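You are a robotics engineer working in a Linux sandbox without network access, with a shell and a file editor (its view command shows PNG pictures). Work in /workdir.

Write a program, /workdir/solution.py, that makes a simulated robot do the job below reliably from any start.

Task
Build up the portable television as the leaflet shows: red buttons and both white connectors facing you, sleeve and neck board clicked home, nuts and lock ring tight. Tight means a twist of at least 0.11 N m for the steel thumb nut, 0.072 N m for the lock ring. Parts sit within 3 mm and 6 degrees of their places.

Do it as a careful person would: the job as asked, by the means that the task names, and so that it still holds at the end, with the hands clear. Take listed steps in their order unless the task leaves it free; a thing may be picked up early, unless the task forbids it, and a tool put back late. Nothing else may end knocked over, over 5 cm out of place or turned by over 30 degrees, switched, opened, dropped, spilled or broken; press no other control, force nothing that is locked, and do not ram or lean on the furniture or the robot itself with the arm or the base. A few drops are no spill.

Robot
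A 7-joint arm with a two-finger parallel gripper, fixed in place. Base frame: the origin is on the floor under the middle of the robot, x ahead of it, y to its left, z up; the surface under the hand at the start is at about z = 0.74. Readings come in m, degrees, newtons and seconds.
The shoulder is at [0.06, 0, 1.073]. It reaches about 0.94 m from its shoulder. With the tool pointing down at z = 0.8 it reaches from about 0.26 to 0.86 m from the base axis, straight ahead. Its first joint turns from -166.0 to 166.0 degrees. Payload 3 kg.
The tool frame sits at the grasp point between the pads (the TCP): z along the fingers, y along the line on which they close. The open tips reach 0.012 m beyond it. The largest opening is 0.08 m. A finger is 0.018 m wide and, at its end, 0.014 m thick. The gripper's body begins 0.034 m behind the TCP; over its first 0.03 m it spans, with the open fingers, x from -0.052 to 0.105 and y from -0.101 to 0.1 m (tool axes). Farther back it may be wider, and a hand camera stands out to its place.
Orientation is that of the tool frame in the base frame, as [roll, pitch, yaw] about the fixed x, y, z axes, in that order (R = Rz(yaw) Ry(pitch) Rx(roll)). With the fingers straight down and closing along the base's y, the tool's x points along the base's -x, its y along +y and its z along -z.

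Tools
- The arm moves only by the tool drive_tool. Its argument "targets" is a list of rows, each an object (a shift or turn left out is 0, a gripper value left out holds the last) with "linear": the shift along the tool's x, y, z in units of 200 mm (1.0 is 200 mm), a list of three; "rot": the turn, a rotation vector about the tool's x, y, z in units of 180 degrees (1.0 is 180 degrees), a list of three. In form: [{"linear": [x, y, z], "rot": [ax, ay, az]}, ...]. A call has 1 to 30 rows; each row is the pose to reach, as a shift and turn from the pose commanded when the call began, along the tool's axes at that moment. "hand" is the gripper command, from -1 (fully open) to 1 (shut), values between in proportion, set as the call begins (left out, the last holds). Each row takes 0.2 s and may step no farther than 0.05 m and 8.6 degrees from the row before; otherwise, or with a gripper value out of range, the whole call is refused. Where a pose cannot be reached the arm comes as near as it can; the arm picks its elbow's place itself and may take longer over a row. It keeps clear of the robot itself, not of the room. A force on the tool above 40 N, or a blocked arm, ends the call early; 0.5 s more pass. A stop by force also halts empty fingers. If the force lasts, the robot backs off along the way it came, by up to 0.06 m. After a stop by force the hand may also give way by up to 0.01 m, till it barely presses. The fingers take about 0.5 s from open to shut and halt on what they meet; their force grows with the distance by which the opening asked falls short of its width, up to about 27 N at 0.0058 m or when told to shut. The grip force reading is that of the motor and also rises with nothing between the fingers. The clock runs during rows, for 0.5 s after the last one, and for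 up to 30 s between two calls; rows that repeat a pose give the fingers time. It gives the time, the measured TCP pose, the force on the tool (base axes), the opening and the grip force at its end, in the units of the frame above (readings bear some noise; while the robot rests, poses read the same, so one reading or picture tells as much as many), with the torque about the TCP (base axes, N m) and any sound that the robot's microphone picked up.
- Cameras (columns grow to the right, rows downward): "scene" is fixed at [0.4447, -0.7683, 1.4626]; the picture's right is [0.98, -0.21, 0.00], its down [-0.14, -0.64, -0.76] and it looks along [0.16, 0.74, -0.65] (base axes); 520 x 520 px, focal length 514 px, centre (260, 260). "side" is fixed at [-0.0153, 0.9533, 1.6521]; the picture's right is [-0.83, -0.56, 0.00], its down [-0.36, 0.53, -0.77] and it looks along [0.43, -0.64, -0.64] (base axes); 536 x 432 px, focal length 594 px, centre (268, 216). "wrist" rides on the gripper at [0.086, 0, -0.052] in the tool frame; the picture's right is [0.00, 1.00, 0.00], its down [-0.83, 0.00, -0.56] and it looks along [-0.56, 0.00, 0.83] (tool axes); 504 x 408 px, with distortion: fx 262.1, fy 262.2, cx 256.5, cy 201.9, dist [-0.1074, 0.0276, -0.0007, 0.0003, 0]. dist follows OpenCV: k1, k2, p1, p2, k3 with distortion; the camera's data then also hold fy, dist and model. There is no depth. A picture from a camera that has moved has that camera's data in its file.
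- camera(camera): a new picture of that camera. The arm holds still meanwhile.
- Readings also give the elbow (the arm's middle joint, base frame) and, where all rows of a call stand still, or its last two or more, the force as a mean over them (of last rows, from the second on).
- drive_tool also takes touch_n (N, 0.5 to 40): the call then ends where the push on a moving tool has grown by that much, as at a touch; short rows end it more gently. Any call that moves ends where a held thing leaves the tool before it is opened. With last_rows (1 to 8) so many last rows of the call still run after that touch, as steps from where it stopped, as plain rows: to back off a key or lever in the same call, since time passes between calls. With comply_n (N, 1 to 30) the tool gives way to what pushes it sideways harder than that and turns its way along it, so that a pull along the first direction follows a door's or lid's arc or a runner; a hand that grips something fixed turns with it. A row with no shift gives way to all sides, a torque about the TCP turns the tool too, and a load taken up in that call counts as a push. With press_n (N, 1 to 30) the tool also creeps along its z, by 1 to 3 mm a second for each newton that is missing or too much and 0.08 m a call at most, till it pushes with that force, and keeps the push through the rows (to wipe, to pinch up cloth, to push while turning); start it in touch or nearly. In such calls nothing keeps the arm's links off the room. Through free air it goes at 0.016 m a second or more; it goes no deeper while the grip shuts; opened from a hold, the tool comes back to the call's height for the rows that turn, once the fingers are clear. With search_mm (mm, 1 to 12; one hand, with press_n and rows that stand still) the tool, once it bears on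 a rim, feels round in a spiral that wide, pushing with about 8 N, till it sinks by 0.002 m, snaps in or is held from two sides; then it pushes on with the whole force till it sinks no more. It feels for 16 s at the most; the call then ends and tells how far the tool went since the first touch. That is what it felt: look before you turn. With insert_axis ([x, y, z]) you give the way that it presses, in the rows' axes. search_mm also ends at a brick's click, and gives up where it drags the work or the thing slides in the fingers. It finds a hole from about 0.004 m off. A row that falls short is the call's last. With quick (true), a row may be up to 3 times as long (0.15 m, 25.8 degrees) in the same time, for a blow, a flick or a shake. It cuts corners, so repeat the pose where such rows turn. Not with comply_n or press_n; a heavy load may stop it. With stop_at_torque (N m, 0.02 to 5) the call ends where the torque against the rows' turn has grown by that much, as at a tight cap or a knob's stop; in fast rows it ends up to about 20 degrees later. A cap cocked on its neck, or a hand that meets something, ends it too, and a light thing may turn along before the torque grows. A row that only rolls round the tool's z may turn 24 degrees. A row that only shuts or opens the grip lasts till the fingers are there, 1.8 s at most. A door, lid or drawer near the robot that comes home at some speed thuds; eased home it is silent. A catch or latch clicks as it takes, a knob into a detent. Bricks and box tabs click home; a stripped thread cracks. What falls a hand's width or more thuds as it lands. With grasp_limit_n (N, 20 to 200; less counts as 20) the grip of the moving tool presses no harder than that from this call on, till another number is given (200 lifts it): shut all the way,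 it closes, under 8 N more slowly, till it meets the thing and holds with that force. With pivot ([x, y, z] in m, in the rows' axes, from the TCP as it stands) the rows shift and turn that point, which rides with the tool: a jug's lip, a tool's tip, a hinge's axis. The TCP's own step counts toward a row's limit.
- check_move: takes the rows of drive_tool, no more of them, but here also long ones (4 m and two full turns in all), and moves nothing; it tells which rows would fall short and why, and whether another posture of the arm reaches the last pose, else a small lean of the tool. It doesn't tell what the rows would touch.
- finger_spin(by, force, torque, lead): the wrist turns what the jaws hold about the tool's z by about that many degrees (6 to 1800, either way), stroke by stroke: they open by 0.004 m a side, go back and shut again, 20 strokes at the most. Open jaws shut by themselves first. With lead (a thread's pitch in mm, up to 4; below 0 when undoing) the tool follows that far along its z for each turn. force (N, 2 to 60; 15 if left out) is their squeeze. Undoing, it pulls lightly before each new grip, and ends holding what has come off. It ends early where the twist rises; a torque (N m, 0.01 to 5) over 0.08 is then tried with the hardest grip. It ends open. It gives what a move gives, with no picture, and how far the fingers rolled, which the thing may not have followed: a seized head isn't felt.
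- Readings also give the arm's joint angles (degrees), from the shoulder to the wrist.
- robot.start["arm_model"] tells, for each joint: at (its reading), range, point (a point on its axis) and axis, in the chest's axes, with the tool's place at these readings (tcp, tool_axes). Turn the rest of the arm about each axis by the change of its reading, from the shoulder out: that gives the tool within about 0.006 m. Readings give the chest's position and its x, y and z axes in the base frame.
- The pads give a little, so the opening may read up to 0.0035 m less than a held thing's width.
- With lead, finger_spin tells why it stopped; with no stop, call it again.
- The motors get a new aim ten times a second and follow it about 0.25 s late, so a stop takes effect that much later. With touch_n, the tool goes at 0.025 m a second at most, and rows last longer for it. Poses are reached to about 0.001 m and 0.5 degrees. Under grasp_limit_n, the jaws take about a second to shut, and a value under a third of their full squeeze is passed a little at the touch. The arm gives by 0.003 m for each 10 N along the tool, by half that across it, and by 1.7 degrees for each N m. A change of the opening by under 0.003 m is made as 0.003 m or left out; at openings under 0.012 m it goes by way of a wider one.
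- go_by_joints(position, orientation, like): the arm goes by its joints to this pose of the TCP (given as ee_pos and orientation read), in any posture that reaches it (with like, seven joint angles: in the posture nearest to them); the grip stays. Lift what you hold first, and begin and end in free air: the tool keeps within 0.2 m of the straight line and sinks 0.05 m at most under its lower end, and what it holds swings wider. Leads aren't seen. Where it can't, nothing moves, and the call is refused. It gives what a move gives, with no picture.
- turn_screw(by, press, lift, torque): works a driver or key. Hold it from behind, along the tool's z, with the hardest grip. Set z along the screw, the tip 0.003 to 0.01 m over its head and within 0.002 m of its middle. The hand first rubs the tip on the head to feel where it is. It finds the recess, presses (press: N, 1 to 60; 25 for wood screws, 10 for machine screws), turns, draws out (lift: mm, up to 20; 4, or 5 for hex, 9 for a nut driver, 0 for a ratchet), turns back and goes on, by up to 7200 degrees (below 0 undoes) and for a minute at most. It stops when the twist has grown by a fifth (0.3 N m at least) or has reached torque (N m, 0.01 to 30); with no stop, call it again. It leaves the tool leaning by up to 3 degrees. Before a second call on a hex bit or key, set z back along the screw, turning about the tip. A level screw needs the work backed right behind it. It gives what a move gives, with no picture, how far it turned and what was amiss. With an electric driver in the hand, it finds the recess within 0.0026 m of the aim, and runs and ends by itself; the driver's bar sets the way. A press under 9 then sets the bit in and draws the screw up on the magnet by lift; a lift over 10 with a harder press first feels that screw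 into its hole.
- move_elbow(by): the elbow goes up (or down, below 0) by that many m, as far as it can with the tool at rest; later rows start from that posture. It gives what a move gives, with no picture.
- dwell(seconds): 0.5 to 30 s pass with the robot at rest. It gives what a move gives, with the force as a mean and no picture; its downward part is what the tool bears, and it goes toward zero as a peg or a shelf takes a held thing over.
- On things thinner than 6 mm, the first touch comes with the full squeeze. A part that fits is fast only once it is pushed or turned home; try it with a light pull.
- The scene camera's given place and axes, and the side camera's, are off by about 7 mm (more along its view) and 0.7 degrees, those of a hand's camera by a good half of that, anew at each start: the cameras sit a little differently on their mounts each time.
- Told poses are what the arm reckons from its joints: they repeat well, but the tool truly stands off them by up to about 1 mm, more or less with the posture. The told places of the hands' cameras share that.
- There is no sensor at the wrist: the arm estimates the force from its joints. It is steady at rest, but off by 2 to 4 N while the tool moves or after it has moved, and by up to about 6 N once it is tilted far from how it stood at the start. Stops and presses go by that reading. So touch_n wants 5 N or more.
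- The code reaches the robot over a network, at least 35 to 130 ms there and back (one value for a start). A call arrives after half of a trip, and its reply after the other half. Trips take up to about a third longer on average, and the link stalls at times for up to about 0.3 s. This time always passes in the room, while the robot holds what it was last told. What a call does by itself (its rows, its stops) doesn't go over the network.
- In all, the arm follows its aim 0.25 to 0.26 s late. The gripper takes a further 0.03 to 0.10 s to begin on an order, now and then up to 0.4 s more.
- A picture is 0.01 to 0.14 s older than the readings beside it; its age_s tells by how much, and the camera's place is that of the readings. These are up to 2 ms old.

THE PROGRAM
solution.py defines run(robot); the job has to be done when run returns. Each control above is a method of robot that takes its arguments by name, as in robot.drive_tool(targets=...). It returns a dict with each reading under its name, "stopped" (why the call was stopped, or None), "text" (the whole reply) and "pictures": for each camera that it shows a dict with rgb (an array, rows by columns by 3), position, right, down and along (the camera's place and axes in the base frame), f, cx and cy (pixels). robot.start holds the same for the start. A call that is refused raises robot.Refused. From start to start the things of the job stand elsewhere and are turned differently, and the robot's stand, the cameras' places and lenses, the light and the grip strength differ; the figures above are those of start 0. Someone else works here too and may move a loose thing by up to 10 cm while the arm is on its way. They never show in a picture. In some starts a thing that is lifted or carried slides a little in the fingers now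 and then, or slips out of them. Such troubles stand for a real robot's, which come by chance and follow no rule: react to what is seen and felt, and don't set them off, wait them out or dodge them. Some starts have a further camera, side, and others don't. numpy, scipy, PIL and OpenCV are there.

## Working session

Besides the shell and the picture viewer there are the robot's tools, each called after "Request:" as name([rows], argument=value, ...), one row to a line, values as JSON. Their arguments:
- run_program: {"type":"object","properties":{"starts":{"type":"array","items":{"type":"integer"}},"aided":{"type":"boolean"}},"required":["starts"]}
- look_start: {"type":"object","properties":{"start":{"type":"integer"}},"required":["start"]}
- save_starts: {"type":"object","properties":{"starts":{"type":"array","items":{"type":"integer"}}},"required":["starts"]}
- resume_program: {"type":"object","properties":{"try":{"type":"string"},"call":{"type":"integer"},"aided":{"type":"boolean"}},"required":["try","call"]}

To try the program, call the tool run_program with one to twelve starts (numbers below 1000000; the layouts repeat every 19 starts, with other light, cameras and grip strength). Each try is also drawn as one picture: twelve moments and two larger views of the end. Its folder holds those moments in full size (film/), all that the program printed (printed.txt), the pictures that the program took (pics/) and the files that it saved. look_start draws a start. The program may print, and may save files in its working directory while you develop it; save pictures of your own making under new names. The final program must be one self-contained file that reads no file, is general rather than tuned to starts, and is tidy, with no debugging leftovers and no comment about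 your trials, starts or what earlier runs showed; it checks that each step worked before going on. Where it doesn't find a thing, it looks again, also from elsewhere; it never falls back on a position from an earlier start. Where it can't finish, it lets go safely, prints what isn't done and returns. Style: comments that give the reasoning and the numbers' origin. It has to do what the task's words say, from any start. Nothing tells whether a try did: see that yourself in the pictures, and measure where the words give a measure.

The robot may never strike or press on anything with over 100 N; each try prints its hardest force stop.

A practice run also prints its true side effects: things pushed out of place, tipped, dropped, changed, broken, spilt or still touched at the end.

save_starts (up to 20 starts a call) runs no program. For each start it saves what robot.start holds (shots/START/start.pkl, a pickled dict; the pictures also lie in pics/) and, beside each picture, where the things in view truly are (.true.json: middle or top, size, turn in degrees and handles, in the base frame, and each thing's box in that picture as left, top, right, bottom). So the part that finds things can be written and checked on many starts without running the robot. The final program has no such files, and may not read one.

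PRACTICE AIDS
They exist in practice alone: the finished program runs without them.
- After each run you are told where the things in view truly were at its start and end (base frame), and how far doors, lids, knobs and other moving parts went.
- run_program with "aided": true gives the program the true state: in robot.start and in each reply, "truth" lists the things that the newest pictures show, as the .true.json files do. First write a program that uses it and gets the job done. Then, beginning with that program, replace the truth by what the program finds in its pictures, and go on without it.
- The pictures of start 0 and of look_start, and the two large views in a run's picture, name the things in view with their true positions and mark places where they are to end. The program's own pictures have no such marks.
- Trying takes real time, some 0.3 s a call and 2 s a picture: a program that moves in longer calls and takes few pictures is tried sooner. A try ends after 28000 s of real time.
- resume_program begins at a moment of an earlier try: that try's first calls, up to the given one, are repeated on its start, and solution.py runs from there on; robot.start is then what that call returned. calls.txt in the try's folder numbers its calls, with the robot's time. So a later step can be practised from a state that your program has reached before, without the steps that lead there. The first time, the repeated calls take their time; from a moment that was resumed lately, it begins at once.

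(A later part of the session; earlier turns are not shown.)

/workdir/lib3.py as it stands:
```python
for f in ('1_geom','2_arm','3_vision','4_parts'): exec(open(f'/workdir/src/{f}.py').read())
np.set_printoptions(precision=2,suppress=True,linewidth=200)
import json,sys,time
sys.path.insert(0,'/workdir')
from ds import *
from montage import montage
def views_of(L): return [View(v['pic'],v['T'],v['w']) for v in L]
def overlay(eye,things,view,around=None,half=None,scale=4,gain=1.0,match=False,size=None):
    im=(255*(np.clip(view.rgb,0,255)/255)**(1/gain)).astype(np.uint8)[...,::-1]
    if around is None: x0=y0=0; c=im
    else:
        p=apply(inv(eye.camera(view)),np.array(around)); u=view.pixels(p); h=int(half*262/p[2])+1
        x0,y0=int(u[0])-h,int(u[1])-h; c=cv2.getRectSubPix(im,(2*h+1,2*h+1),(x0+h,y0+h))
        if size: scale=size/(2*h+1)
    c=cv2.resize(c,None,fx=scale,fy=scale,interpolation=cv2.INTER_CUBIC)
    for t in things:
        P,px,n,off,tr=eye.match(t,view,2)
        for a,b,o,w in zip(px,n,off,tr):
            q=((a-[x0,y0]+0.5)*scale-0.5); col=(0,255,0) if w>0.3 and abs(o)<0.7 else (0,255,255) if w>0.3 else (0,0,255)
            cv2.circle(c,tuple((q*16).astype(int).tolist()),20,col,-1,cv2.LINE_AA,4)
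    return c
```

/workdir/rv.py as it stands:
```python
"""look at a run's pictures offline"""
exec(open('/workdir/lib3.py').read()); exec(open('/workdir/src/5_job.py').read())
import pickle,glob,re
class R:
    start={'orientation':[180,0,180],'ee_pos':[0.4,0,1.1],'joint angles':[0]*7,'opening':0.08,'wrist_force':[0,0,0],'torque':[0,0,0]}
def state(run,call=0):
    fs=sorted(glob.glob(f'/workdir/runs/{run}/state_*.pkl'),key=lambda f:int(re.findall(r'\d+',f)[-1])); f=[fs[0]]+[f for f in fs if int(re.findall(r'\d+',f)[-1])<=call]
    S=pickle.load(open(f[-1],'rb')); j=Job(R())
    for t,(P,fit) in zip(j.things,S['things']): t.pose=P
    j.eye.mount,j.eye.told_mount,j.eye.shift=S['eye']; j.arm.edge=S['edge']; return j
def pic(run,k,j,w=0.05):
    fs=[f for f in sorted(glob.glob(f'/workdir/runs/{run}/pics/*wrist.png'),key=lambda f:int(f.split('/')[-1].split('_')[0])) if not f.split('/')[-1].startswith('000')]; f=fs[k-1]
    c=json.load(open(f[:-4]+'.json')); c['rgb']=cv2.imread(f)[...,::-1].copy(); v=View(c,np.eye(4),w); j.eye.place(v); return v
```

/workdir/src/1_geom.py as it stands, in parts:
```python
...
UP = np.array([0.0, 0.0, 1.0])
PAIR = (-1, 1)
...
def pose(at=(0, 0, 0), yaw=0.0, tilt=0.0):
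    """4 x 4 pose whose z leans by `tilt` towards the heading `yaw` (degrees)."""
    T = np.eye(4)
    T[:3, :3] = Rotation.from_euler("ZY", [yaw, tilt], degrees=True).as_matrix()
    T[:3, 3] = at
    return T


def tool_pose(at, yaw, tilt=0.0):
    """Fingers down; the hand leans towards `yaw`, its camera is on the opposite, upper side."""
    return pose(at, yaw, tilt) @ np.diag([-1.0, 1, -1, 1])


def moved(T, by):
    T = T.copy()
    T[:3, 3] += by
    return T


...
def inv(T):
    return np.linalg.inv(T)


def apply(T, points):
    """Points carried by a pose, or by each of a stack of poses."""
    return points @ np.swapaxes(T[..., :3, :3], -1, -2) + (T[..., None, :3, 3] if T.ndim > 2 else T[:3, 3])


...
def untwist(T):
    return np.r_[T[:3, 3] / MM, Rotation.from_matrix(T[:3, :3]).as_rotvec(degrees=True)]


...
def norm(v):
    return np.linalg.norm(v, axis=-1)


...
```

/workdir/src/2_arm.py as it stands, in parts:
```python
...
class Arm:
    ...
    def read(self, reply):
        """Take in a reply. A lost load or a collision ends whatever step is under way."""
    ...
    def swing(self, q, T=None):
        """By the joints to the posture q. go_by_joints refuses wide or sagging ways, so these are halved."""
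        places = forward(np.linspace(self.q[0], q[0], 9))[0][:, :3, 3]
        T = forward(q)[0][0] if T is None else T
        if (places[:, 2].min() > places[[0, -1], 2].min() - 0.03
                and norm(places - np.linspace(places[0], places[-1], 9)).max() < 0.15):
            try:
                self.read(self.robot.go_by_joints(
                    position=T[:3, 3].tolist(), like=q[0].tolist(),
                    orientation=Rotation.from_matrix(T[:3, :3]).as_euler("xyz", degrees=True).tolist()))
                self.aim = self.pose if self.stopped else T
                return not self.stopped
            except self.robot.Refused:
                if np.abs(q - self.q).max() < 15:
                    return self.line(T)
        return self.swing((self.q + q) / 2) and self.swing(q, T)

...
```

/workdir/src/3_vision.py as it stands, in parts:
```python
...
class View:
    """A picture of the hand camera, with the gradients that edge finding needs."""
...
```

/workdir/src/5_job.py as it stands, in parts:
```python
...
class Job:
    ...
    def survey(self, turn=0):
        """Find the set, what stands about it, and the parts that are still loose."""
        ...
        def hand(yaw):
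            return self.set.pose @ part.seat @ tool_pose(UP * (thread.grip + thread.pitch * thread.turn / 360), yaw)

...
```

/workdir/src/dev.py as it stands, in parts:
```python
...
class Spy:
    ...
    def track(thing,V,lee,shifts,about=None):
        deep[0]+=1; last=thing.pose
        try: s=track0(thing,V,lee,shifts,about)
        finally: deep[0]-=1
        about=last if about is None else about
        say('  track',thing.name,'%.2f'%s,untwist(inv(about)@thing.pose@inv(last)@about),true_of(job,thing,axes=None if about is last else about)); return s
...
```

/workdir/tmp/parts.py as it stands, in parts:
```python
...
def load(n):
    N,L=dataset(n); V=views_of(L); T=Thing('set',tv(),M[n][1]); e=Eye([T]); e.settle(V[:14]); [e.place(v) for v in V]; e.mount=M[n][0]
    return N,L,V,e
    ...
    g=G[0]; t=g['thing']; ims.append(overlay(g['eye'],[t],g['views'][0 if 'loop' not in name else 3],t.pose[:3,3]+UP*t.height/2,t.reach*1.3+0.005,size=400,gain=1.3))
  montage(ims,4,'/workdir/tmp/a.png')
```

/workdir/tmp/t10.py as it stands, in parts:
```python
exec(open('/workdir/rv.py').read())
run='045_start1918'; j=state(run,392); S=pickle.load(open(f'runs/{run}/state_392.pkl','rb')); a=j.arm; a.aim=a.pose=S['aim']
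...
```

Request:
run_program(starts=[100017,100031,100030,100026], aided=true)

```text
start 100017: the program ran to its end; ended at 573 s after 375 calls; force stops 0; side effects: none; picture: runs/048_start100017/film.png
truly, at the start (base frame, m): oval speaker middle [0.622, 0.203, 0.754], turned -97.0 degrees; button board middle [0.711, -0.27, 0.768], turned -90.0 degrees; degaussing loop middle [0.704, 0.383, 0.744], turned 26.0 degrees; deflection yoke middle [0.909, 0.214, 0.766], turned 61.0 degrees; yoke clamp middle [0.779, -0.422, 0.745], turned 89.0 degrees; purity ring middle [0.636, -0.311, 0.761], turned -90.0 degrees; purity ring middle [0.555, -0.24, 0.761], turned -90.0 degrees; four-pole ring middle [0.555, -0.38, 0.761], turned -90.0 degrees; four-pole ring middle [0.635, -0.24, 0.761], turned -90.0 degrees; six-pole ring middle [0.555, -0.31, 0.761], turned -90.0 degrees; six-pole ring middle [0.635, -0.38, 0.761], turned -90.0 degrees; steel thumb nut middle [0.842, 0.038, 0.748], turned 18.0 degrees; steel thumb nut middle [0.798, -0.081, 0.748], turned -121.0 degrees; magnet sleeve middle [0.774, -0.166, 0.755], turned -46.0 degrees; lock ring middle [0.421, -0.447, 0.745], turned -99.0 degrees; neck board middle [0.79, 0.154, 0.751], turned 25.0 degrees
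truly, at the end (base frame, m): oval speaker middle [0.626, -0.125, 0.766], turned -90.0 degrees; button board middle [0.53, 0.019, 0.764], turned -90.0 degrees; degaussing loop middle [0.625, 0.019, 0.784], turned -90.0 degrees; deflection yoke middle [0.909, 0.214, 0.766], turned 61.0 degrees; yoke clamp middle [0.779, -0.422, 0.745], turned 89.0 degrees; purity ring middle [0.636, -0.311, 0.761], turned -90.0 degrees; purity ring middle [0.555, -0.24, 0.761], turned -90.0 degrees; four-pole ring middle [0.555, -0.38, 0.761], turned -90.0 degrees; four-pole ring middle [0.635, -0.24, 0.761], turned -90.0 degrees; six-pole ring middle [0.555, -0.31, 0.761], turned -90.0 degrees; six-pole ring middle [0.635, -0.38, 0.761], turned -90.0 degrees; steel thumb nut middle [0.576, -0.125, 0.762], turned 31.0 degrees; steel thumb nut middle [0.676, -0.125, 0.762], turned -36.0 degrees; magnet sleeve middle [0.774, -0.166, 0.755], turned -46.0 degrees; lock ring middle [0.421, -0.447, 0.745], turned -99.0 degrees; neck board middle [0.79, 0.154, 0.751], turned 25.0 degrees
end 573 s, 34 pictures

start 100031: the program ran to its end; ended at 566 s after 385 calls; force stops 0; side effects: none; picture: runs/048_start100031/film.png
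truly, at the start (base frame, m): oval speaker middle [0.879, 0.045, 0.754], turned 13.0 degrees; button board middle [0.711, -0.37, 0.768], turned -90.0 degrees; degaussing loop middle [0.436, 0.155, 0.744], turned -166.0 degrees; deflection yoke middle [0.828, 0.193, 0.766], turned -102.0 degrees; yoke clamp middle [0.44, -0.424, 0.745], turned 118.0 degrees; purity ring middle [0.634, -0.409, 0.761], turned -82.0 degrees; purity ring middle [0.555, -0.34, 0.761], turned -90.0 degrees; four-pole ring middle [0.555, -0.48, 0.761], turned -90.0 degrees; four-pole ring middle [0.635, -0.34, 0.761], turned -90.0 degrees; six-pole ring middle [0.555, -0.41, 0.761], turned -90.0 degrees; six-pole ring middle [0.635, -0.48, 0.761], turned -90.0 degrees; steel thumb nut middle [0.8, -0.149, 0.748], turned 41.0 degrees; steel thumb nut middle [0.481, -0.263, 0.748], turned 126.0 degrees; magnet sleeve middle [0.794, -0.249, 0.755], turned -18.0 degrees; lock ring middle [0.699, -0.547, 0.745], turned 149.0 degrees; neck board middle [0.771, -0.089, 0.751], turned 163.0 degrees
truly, at the end (base frame, m): oval speaker middle [0.624, -0.227, 0.766], turned 90.0 degrees; button board middle [0.529, -0.081, 0.764], turned -90.0 degrees; degaussing loop middle [0.624, -0.083, 0.784], turned 90.0 degrees; deflection yoke middle [0.828, 0.193, 0.766], turned -102.0 degrees; yoke clamp middle [0.44, -0.424, 0.745], turned 118.0 degrees; purity ring middle [0.634, -0.409, 0.761], turned -82.0 degrees; purity ring middle [0.555, -0.34, 0.761], turned -90.0 degrees; four-pole ring middle [0.555, -0.48, 0.761], turned -90.0 degrees; four-pole ring middle [0.635, -0.34, 0.761], turned -90.0 degrees; six-pole ring middle [0.555, -0.41, 0.761], turned -90.0 degrees; six-pole ring middle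 [0.635, -0.48, 0.761], turned -90.0 degrees; steel thumb nut middle [0.574, -0.226, 0.762], turned 151.0 degrees; steel thumb nut middle [0.674, -0.227, 0.762], turned -160.0 degrees; magnet sleeve middle [0.794, -0.249, 0.755], turned -18.0 degrees; lock ring middle [0.699, -0.547, 0.745], turned 149.0 degrees; neck board middle [0.771, -0.089, 0.751], turned 163.0 degrees
end 566 s, 35 pictures

start 100030: the program ran to its end; ended at 628 s after 417 calls; force stops 0; side effects: none; picture: runs/048_start100030/film.png
truly, at the start (base frame, m): oval speaker middle [0.867, 0.172, 0.754], turned 139.0 degrees; button board middle [0.711, -0.27, 0.768], turned -90.0 degrees; degaussing loop middle [0.518, 0.357, 0.744], turned 99.0 degrees; deflection yoke middle [0.758, 0.382, 0.766], turned -84.0 degrees; yoke clamp middle [0.368, -0.349, 0.745], turned -103.0 degrees; purity ring middle [0.635, -0.31, 0.761], turned -90.0 degrees; purity ring middle [0.555, -0.24, 0.761], turned -90.0 degrees; four-pole ring middle [0.555, -0.38, 0.761], turned -90.0 degrees; four-pole ring middle [0.635, -0.24, 0.761], turned -90.0 degrees; six-pole ring middle [0.555, -0.31, 0.761], turned -90.0 degrees; six-pole ring middle [0.635, -0.38, 0.761], turned -90.0 degrees; steel thumb nut middle [0.44, -0.053, 0.748], turned 154.0 degrees; steel thumb nut middle [0.788, -0.36, 0.748], turned 140.0 degrees; magnet sleeve middle [0.79, -0.305, 0.755], turned -111.0 degrees; lock ring middle [0.672, -0.452, 0.745], turned -58.0 degrees; neck board middle [0.804, 0.053, 0.751], turned -138.0 degrees
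truly, at the end (base frame, m): oval speaker middle [0.624, -0.125, 0.766], turned -90.0 degrees; button board middle [0.528, 0.021, 0.764], turned -90.0 degrees; degaussing loop middle [0.626, 0.02, 0.784], turned 90.0 degrees; deflection yoke middle [0.758, 0.382, 0.766], turned -84.0 degrees; yoke clamp middle [0.368, -0.349, 0.745], turned -103.0 degrees; purity ring middle [0.635, -0.31, 0.761], turned -90.0 degrees; purity ring middle [0.555, -0.24, 0.761], turned -90.0 degrees; four-pole ring middle [0.555, -0.38, 0.761], turned -90.0 degrees; four-pole ring middle [0.635, -0.24, 0.761], turned -90.0 degrees; six-pole ring middle [0.555, -0.31, 0.761], turned -90.0 degrees; six-pole ring middle [0.635, -0.38, 0.761], turned -90.0 degrees; steel thumb nut middle [0.674, -0.125, 0.762], turned -148.0 degrees; steel thumb nut middle [0.574, -0.124, 0.762], turned -36.0 degrees; magnet sleeve middle [0.79, -0.305, 0.755], turned -111.0 degrees; lock ring middle [0.672, -0.452, 0.745], turned -58.0 degrees; neck board middle [0.804, 0.053, 0.751], turned -138.0 degrees
end 628 s, 40 pictures

start 100026: the program ran to its end; ended at 570 s after 376 calls; force stops 0; side effects: none; picture: runs/048_start100026/film.png
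truly, at the start (base frame, m): oval speaker middle [0.715, 0.2, 0.754], turned 64.0 degrees; button board middle [0.711, -0.37, 0.768], turned -90.0 degrees; degaussing loop middle [0.493, 0.205, 0.744], turned 48.0 degrees; deflection yoke middle [0.894, 0.205, 0.766], turned -105.0 degrees; yoke clamp middle [0.777, -0.322, 0.745], turned -65.0 degrees; purity ring middle [0.635, -0.41, 0.761], turned -90.0 degrees; purity ring middle [0.555, -0.34, 0.761], turned -90.0 degrees; four-pole ring middle [0.555, -0.48, 0.761], turned -90.0 degrees; four-pole ring middle [0.635, -0.34, 0.761], turned -90.0 degrees; six-pole ring middle [0.555, -0.41, 0.761], turned -90.0 degrees; six-pole ring middle [0.635, -0.48, 0.761], turned -90.0 degrees; steel thumb nut middle [0.493, -0.372, 0.748], turned -171.0 degrees; steel thumb nut middle [0.787, -0.032, 0.748], turned 44.0 degrees; magnet sleeve middle [0.763, -0.42, 0.755], turned 57.0 degrees; lock ring middle [0.56, -0.546, 0.745], turned 105.0 degrees; neck board middle [0.82, 0.085, 0.751], turned -72.0 degrees
truly, at the end (base frame, m): oval speaker middle [0.625, -0.225, 0.766], turned 90.0 degrees; button board middle [0.529, -0.08, 0.764], turned -90.0 degrees; degaussing loop middle [0.624, -0.081, 0.784], turned -90.0 degrees; deflection yoke middle [0.894, 0.205, 0.766], turned -105.0 degrees; yoke clamp middle [0.777, -0.322, 0.745], turned -65.0 degrees; purity ring middle [0.635, -0.41, 0.761], turned -90.0 degrees; purity ring middle [0.555, -0.34, 0.761], turned -90.0 degrees; four-pole ring middle [0.555, -0.48, 0.761], turned -90.0 degrees; four-pole ring middle [0.635, -0.34, 0.761], turned -90.0 degrees; six-pole ring middle [0.555, -0.41, 0.761], turned -90.0 degrees; six-pole ring middle [0.635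, -0.48, 0.761], turned -90.0 degrees; steel thumb nut middle [0.675, -0.225, 0.762], turned -78.0 degrees; steel thumb nut middle [0.575, -0.225, 0.762], turned 172.0 degrees; magnet sleeve middle [0.763, -0.42, 0.755], turned 57.0 degrees; lock ring middle [0.56, -0.546, 0.745], turned 105.0 degrees; neck board middle [0.82, 0.085, 0.751], turned -72.0 degrees
end 569 s, 34 pictures
```

```bash
cd /workdir; for d in runs/048*; do echo $d; awk '/> mount (button|speaker|thumb)/{p=1} /> mount degau/{p=0} p' $d/log.txt | grep "peek\|track\|< thread\|> mount" | grep -v " 0\. \+0\. \+0\. \+0\. \+-\?0\. *\]" | sed 's/  */ /g; s/^[^]]*\] //; s/ yaw -\?0 tilt 0//; s/thumb nut/nut/; s/button board/bb/; s/ *-\?0\. *-\?0\. *[-0-9. ]*\] true/] true/' | cut -c1-80 | tr '\n' '|'; echo; done
```

```text
runs/048_start100017
> mount bb|track bb 0.46 [-1.3 0.7] true [-0.8 0.9 0. ] yaw -0 tilt 1|track bb 0.46 [ 0.9 -0.3 0.1] true [ 0.2 0.7 -0.3] yaw -0 tilt 2|peek foot [-91.6 0.6 23.8] true [ 0.1 0.2 -0.2] yaw 0 tilt 2|> mount speaker|track speaker 0.69 [ 0.6 -0.5] true [ 1.3 -0. 0. ]|track speaker 0.69 [] true [ 1.3 -0. 0. ]|track speaker 0.71 [ 0.4 -0.1 -0.7] true [-1. 1. 0.]|peek foot [ 0.2 -145.2 12.7] true [-0.9 0.7 0.7]|> mount nut|track nut 0.63 [-1.6 0.9] true [-0.9 0.4 0. ]|track nut 0.44 [-0.1] true [-0.5 -0. 0. ]|peek foot [ -50.1 -144.9 19. ] true [-0.7 -0. 0. ]|< thread True [-2.2 4.3 0.3] rise 0.0|> mount nut|track nut 0.65 [-0.9 0.8] true [-1.1 0.1 0. ]|track nut 0.39 [ 2.5 0.1 -1.2] true [-3.1 0.4 0.7]|peek foot [ 49.6 -145.5 20. ] true [-1.5 0.3 1. ]|< thread True [ 0.2 -3. -1.5] rise 0.1|
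runs/048_start100026
> mount bb|track bb 0.44 [0.1 0.8] true [ 0.3 -0.1 0. ] yaw -0 tilt 1|track bb 0.49 [-0.2] true [-0.9 0.2 0.1] yaw 0 tilt 2|> mount speaker|track speaker 0.66 [-0. -1.2] true [-0. -0.6 0. ] yaw 1 tilt 0|track speaker 0.66 [] true [-0. -0.6 0. ] yaw 1 tilt 0|track speaker 0.66 [ 0.1 0.2 -0.3] true [ 0.1 -0.5 0.7]|peek foot [ 0.2 -144.9 12.3] true [-0.2 -0.4 0.3]|> mount nut|track nut 0.63 [0.8 0.2] true [-0.6 0.4 0. ]|track nut 0.35 [] true [ 0.3 -0.2 0.5]|peek foot [ -49.8 -144.4 18.7] true [ 0.5 -0.2 -0.3]|< thread True [-2.7 3.1 -1.3] rise 0.1|> mount nut|track nut 0.51 [1. 0.5] true [-0.3 0.1 0. ]|track nut 0.43 [-0.3] true [ 1. -0.3 0.1]|peek foot [ 50.3 -145. 19. ] true [-0.1 -0.4 0. ]|< thread True [-1.8 3.1 -3.9] rise 0.0|
runs/048_start100030
> mount bb|track bb 0.48 [-0.2 0.1] true [ 1.1 -1.2 0. ] yaw 0 tilt 1|track bb 0.48 [] true [ 1.1 -1.2 0. ] yaw 0 tilt 1|track bb 0.52 [-1.5 0.3 0.2] true [-0.5 -1.4 0.6] yaw -0 tilt 2|> mount speaker|track speaker 0.59 [-0.1 -1.7] true [ 1.7 -1.1 0. ]|track speaker 0.59 [] true [ 1.7 -1.1 0. ]|peek foot [-223. 139.1 0.5] true [-0.3 0.2 0.6]|track speaker 0.65 [ 1.1] true [-1.1 0. 0. ]|track speaker 0.65 [] true [-1.1 0. 0. ]|track speaker 0.50 [-0.1 0.4 0.9] true [ 1.2 -0.4 0.5] yaw 1 tilt 0|> mount nut|track nut 0.70 [-0.2 -1.3] true [ 1. -1.1 0. ]|peek foot [-224.4 -220.5 0.2] true [-0.6 0.7 0.3]|track nut 0.62 [ 0.8 0.8] true [-0.6 0.2 0. ]|track nut 0.44 [-0.3 0.1 -0.8] true [0.7 0.2 0.3]|peek foot [ -50.1 -145.2 19. ] true [ 0.4 0.4 -0. ]|< thread True [-1.2 0. -1.4] rise 0.1|> mount nut|track nut 0.66 [1.3 0.4] true [ 0.2 -1.1 0. ]|track nut 0.41 [-0.3 0.2 -0.9] true [ 0.6 -0. 0.8]|peek foot [ 49.6 -145.1 19.3] true [0.8 0.3 0.3]|< thread True [-0.2 0.9 0. ] rise 0.0|
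runs/048_start100031
> mount bb|track bb 0.44 [-0.1 1.1] true [0.5 0.4 0. ] yaw -0 tilt 1|track bb 0.48 [ 0.2 -0.3] true [-1.3 0.7 0.9] yaw -1 tilt 2|> mount speaker|track speaker 0.71 [ 0.7 -1.] true [ 0.4 -0.9 0. ]|track speaker 0.71 [] true [ 0.4 -0.9 0. ]|track speaker 0.62 [ 0.4 0.2] true [-0.4 -0.2 0. ]|track speaker 0.62 [] true [-0.4 -0.2 0. ]|track speaker 0.63 [ 1.3 0.1 -1.3] true [-0.6 -0.8 0.9]|> mount nut|track nut 0.75 [0.5 0.4] true [0.1 1.3 0. ]|track nut 0.40 [ 0.2] true [ 0.6 -0.1 0.3]|peek foot [ -49.7 -145.1 19. ] true [-0.6 -0.7 -0. ]|< thread True [ 0.4 0.2 -1.4] rise 0.0|> mount nut|track nut 0.61 [0.5 0.7] true [0.1 0. 0. ]|track nut 0.48 [-0.3] true [1.1 0.1 0.4]|peek foot [ 49.7 -145.6 19.3] true [-0.4 -0. 0.3]|< thread True [-5.3 2.3 1.8] rise 0.0|
```

```bash
cd /workdir && cat >> rv.py <<'E'
def files(run): return [f for f in sorted(glob.glob(f'/workdir/runs/{run}/pics/*wrist.png'),key=lambda f:int(f.split('/')[-1].split('_')[0])) if not f.split('/')[-1].startswith('000')]
def replay(run):
    """survey of a clean run, from its pictures alone"""
    cache=f'/workdir/runs/{run}/state_0.pkl'
    if not os.path.exists(cache):
        j=Job(R()); M=pickle.load(open('/workdir/runs/045_start1905/'+sorted(os.path.basename(f) for f in glob.glob('/workdir/runs/045_start1905/state_4?.pkl'))[0],'rb'))['eye'][1]
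        V=[]
        for f in files(run)[:14]:
            c=json.load(open(f[:-4]+'.json')); c['rgb']=cv2.imread(f)[...,::-1].copy(); v=View(c,np.eye(4),0.08); v.hand.pose=v.told@inv(M); V.append(v)
        j.look_round=lambda t: V[:10]; j.look_round_neck=lambda: V[10:]; j.survey()
        pickle.dump(dict(things=[(t.pose,None) for t in j.things],eye=(j.eye.mount,j.eye.told_mount,j.eye.shift),edge=j.arm.edge,aim=None),open(cache,'wb'))
    return state(run)
import os
E
cat > tmp/t11.py <<'E'
exec(open('/workdir/rv.py').read())
# all in-hand pictures (tool over a seat at entry height) of logged and clean runs
data=[]
for d in sorted(glob.glob('runs/04[258]*')+glob.glob('runs/047*')):
    run=d.split('/')[1]; j=replay(run) if '047' in run else state(run); prev=None
    for k,f in enumerate(files(run),1):
        c=json.load(open(f[:-4]+'.json')); u,_,v=np.linalg.svd(np.array([c[x] for x in ('right','down','along')]).T); T=pose(c['position']); T[:3,:3]=u@v
        T=inv(j.set.pose)@moved(T,-j.eye.shift)@inv(j.eye.told_mount)
        for i in (0,1,2,3):
            p=j.parts[i]
            if norm(T[:2,3]-p.seat[:2,3])<0.008 and abs(T[2,3]-p.entry-0.012-p.grip)<0.003: data.append((run,k,i))
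pickle.dump(data,open('tmp/inhand.pkl','wb')); print(len(data))
E
time python3 tmp/t11.py
cat > tmp/t12.py <<'E'
exec(open('/workdir/rv.py').read())
ims=[]
for run,k,i in pickle.load(open('tmp/inhand.pkl','rb')):
    if i not in (2,3): continue
    j=state(run); p=j.parts[i]; v=pic(run,k,j,p.width); j.things[:]=[p]; T=v.hand.pose
    p.pose=P=T@inv(tool_pose(UP*p.grip,0))
    s=j.eye.track(p,v,(1,0.3,1,0,0,0),[(3*k,0,0,0,0,0) for k in PAIR],T); x=untwist(inv(T)@p.pose@inv(P)@T)
    if abs(x[0])>1.3 or abs(x[2])>1.1 or len(ims)<3:
        im=overlay(j.eye,[p],v,apply(P,UP*0.010),0.016,gain=1.5,size=220)[:220,:220]
        ims.append(cv2.putText(np.ascontiguousarray(im),'%s %d %.1f %.1f %.2f'%(run[-4:],k,x[0],x[2],s),(2,12),0,0.42,(0,255,255)))
print(len(ims)); ims=ims[:21]; ims+=[ims[0]*0]*(-len(ims)%7)
cv2.imwrite('tmp/a.png',np.vstack([np.hstack(ims[i:i+7]) for i in range(0,len(ims),7)]))
E
python3 tmp/t12.py
```

```text
Still running in the background as job /tmp/bash_jobs.1000/bc3097c12b7e (pid 8723).
```

View /workdir/tmp/a.png

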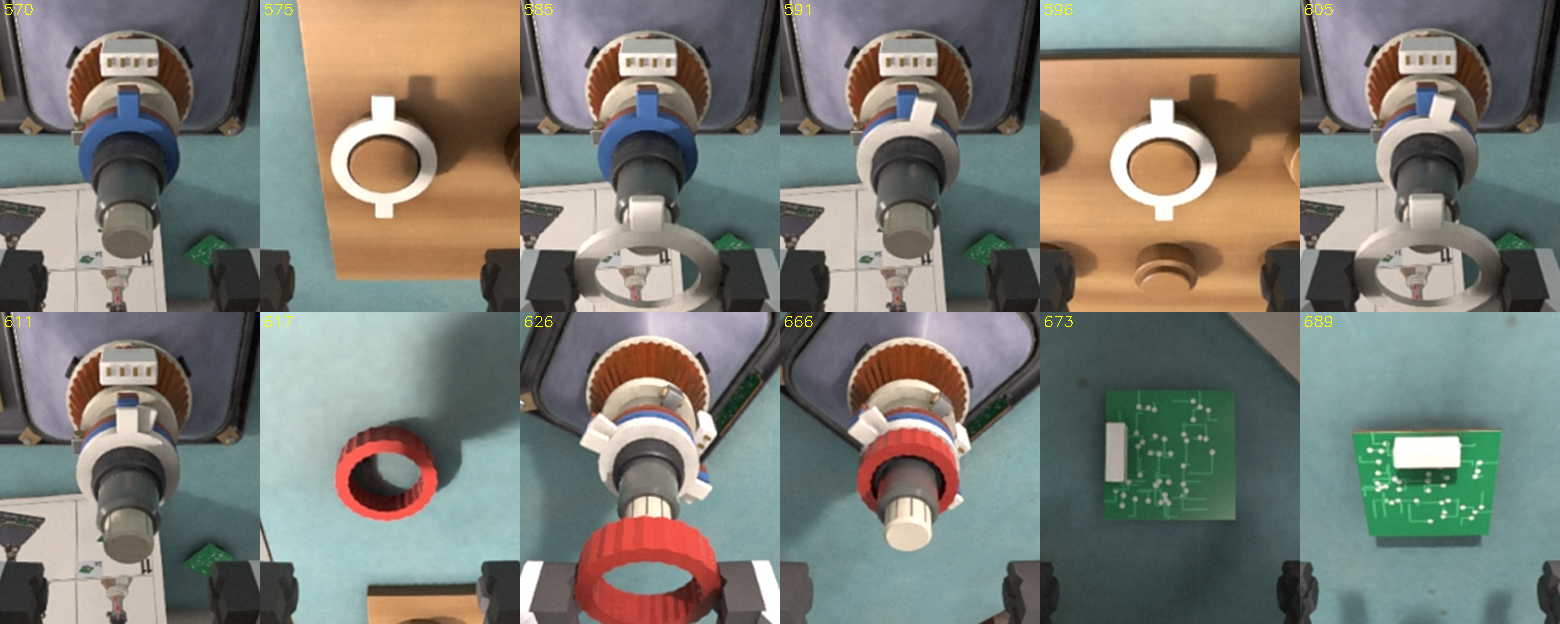

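```bash
cd /workdir; cat /tmp/bash_jobs.1000/bc3097c12b7e/rc; tail -50 /tmp/bash_jobs.1000/bc3097c12b7e/stdout; tail /tmp/bash_jobs.1000/bc3097c12b7e/stderr; wc -l src/*
```

```text
   14 src/0_head.py
  200 src/1_geom.py
  278 src/2_arm.py
  256 src/3_vision.py
  115 src/4_parts.py
  555 src/5_job.py
  106 src/dev.py
   49 src/t_world.py
 1573 totalcat: /tmp/bash_jobs.1000/bc3097c12b7e/rc: No such file or directory
```

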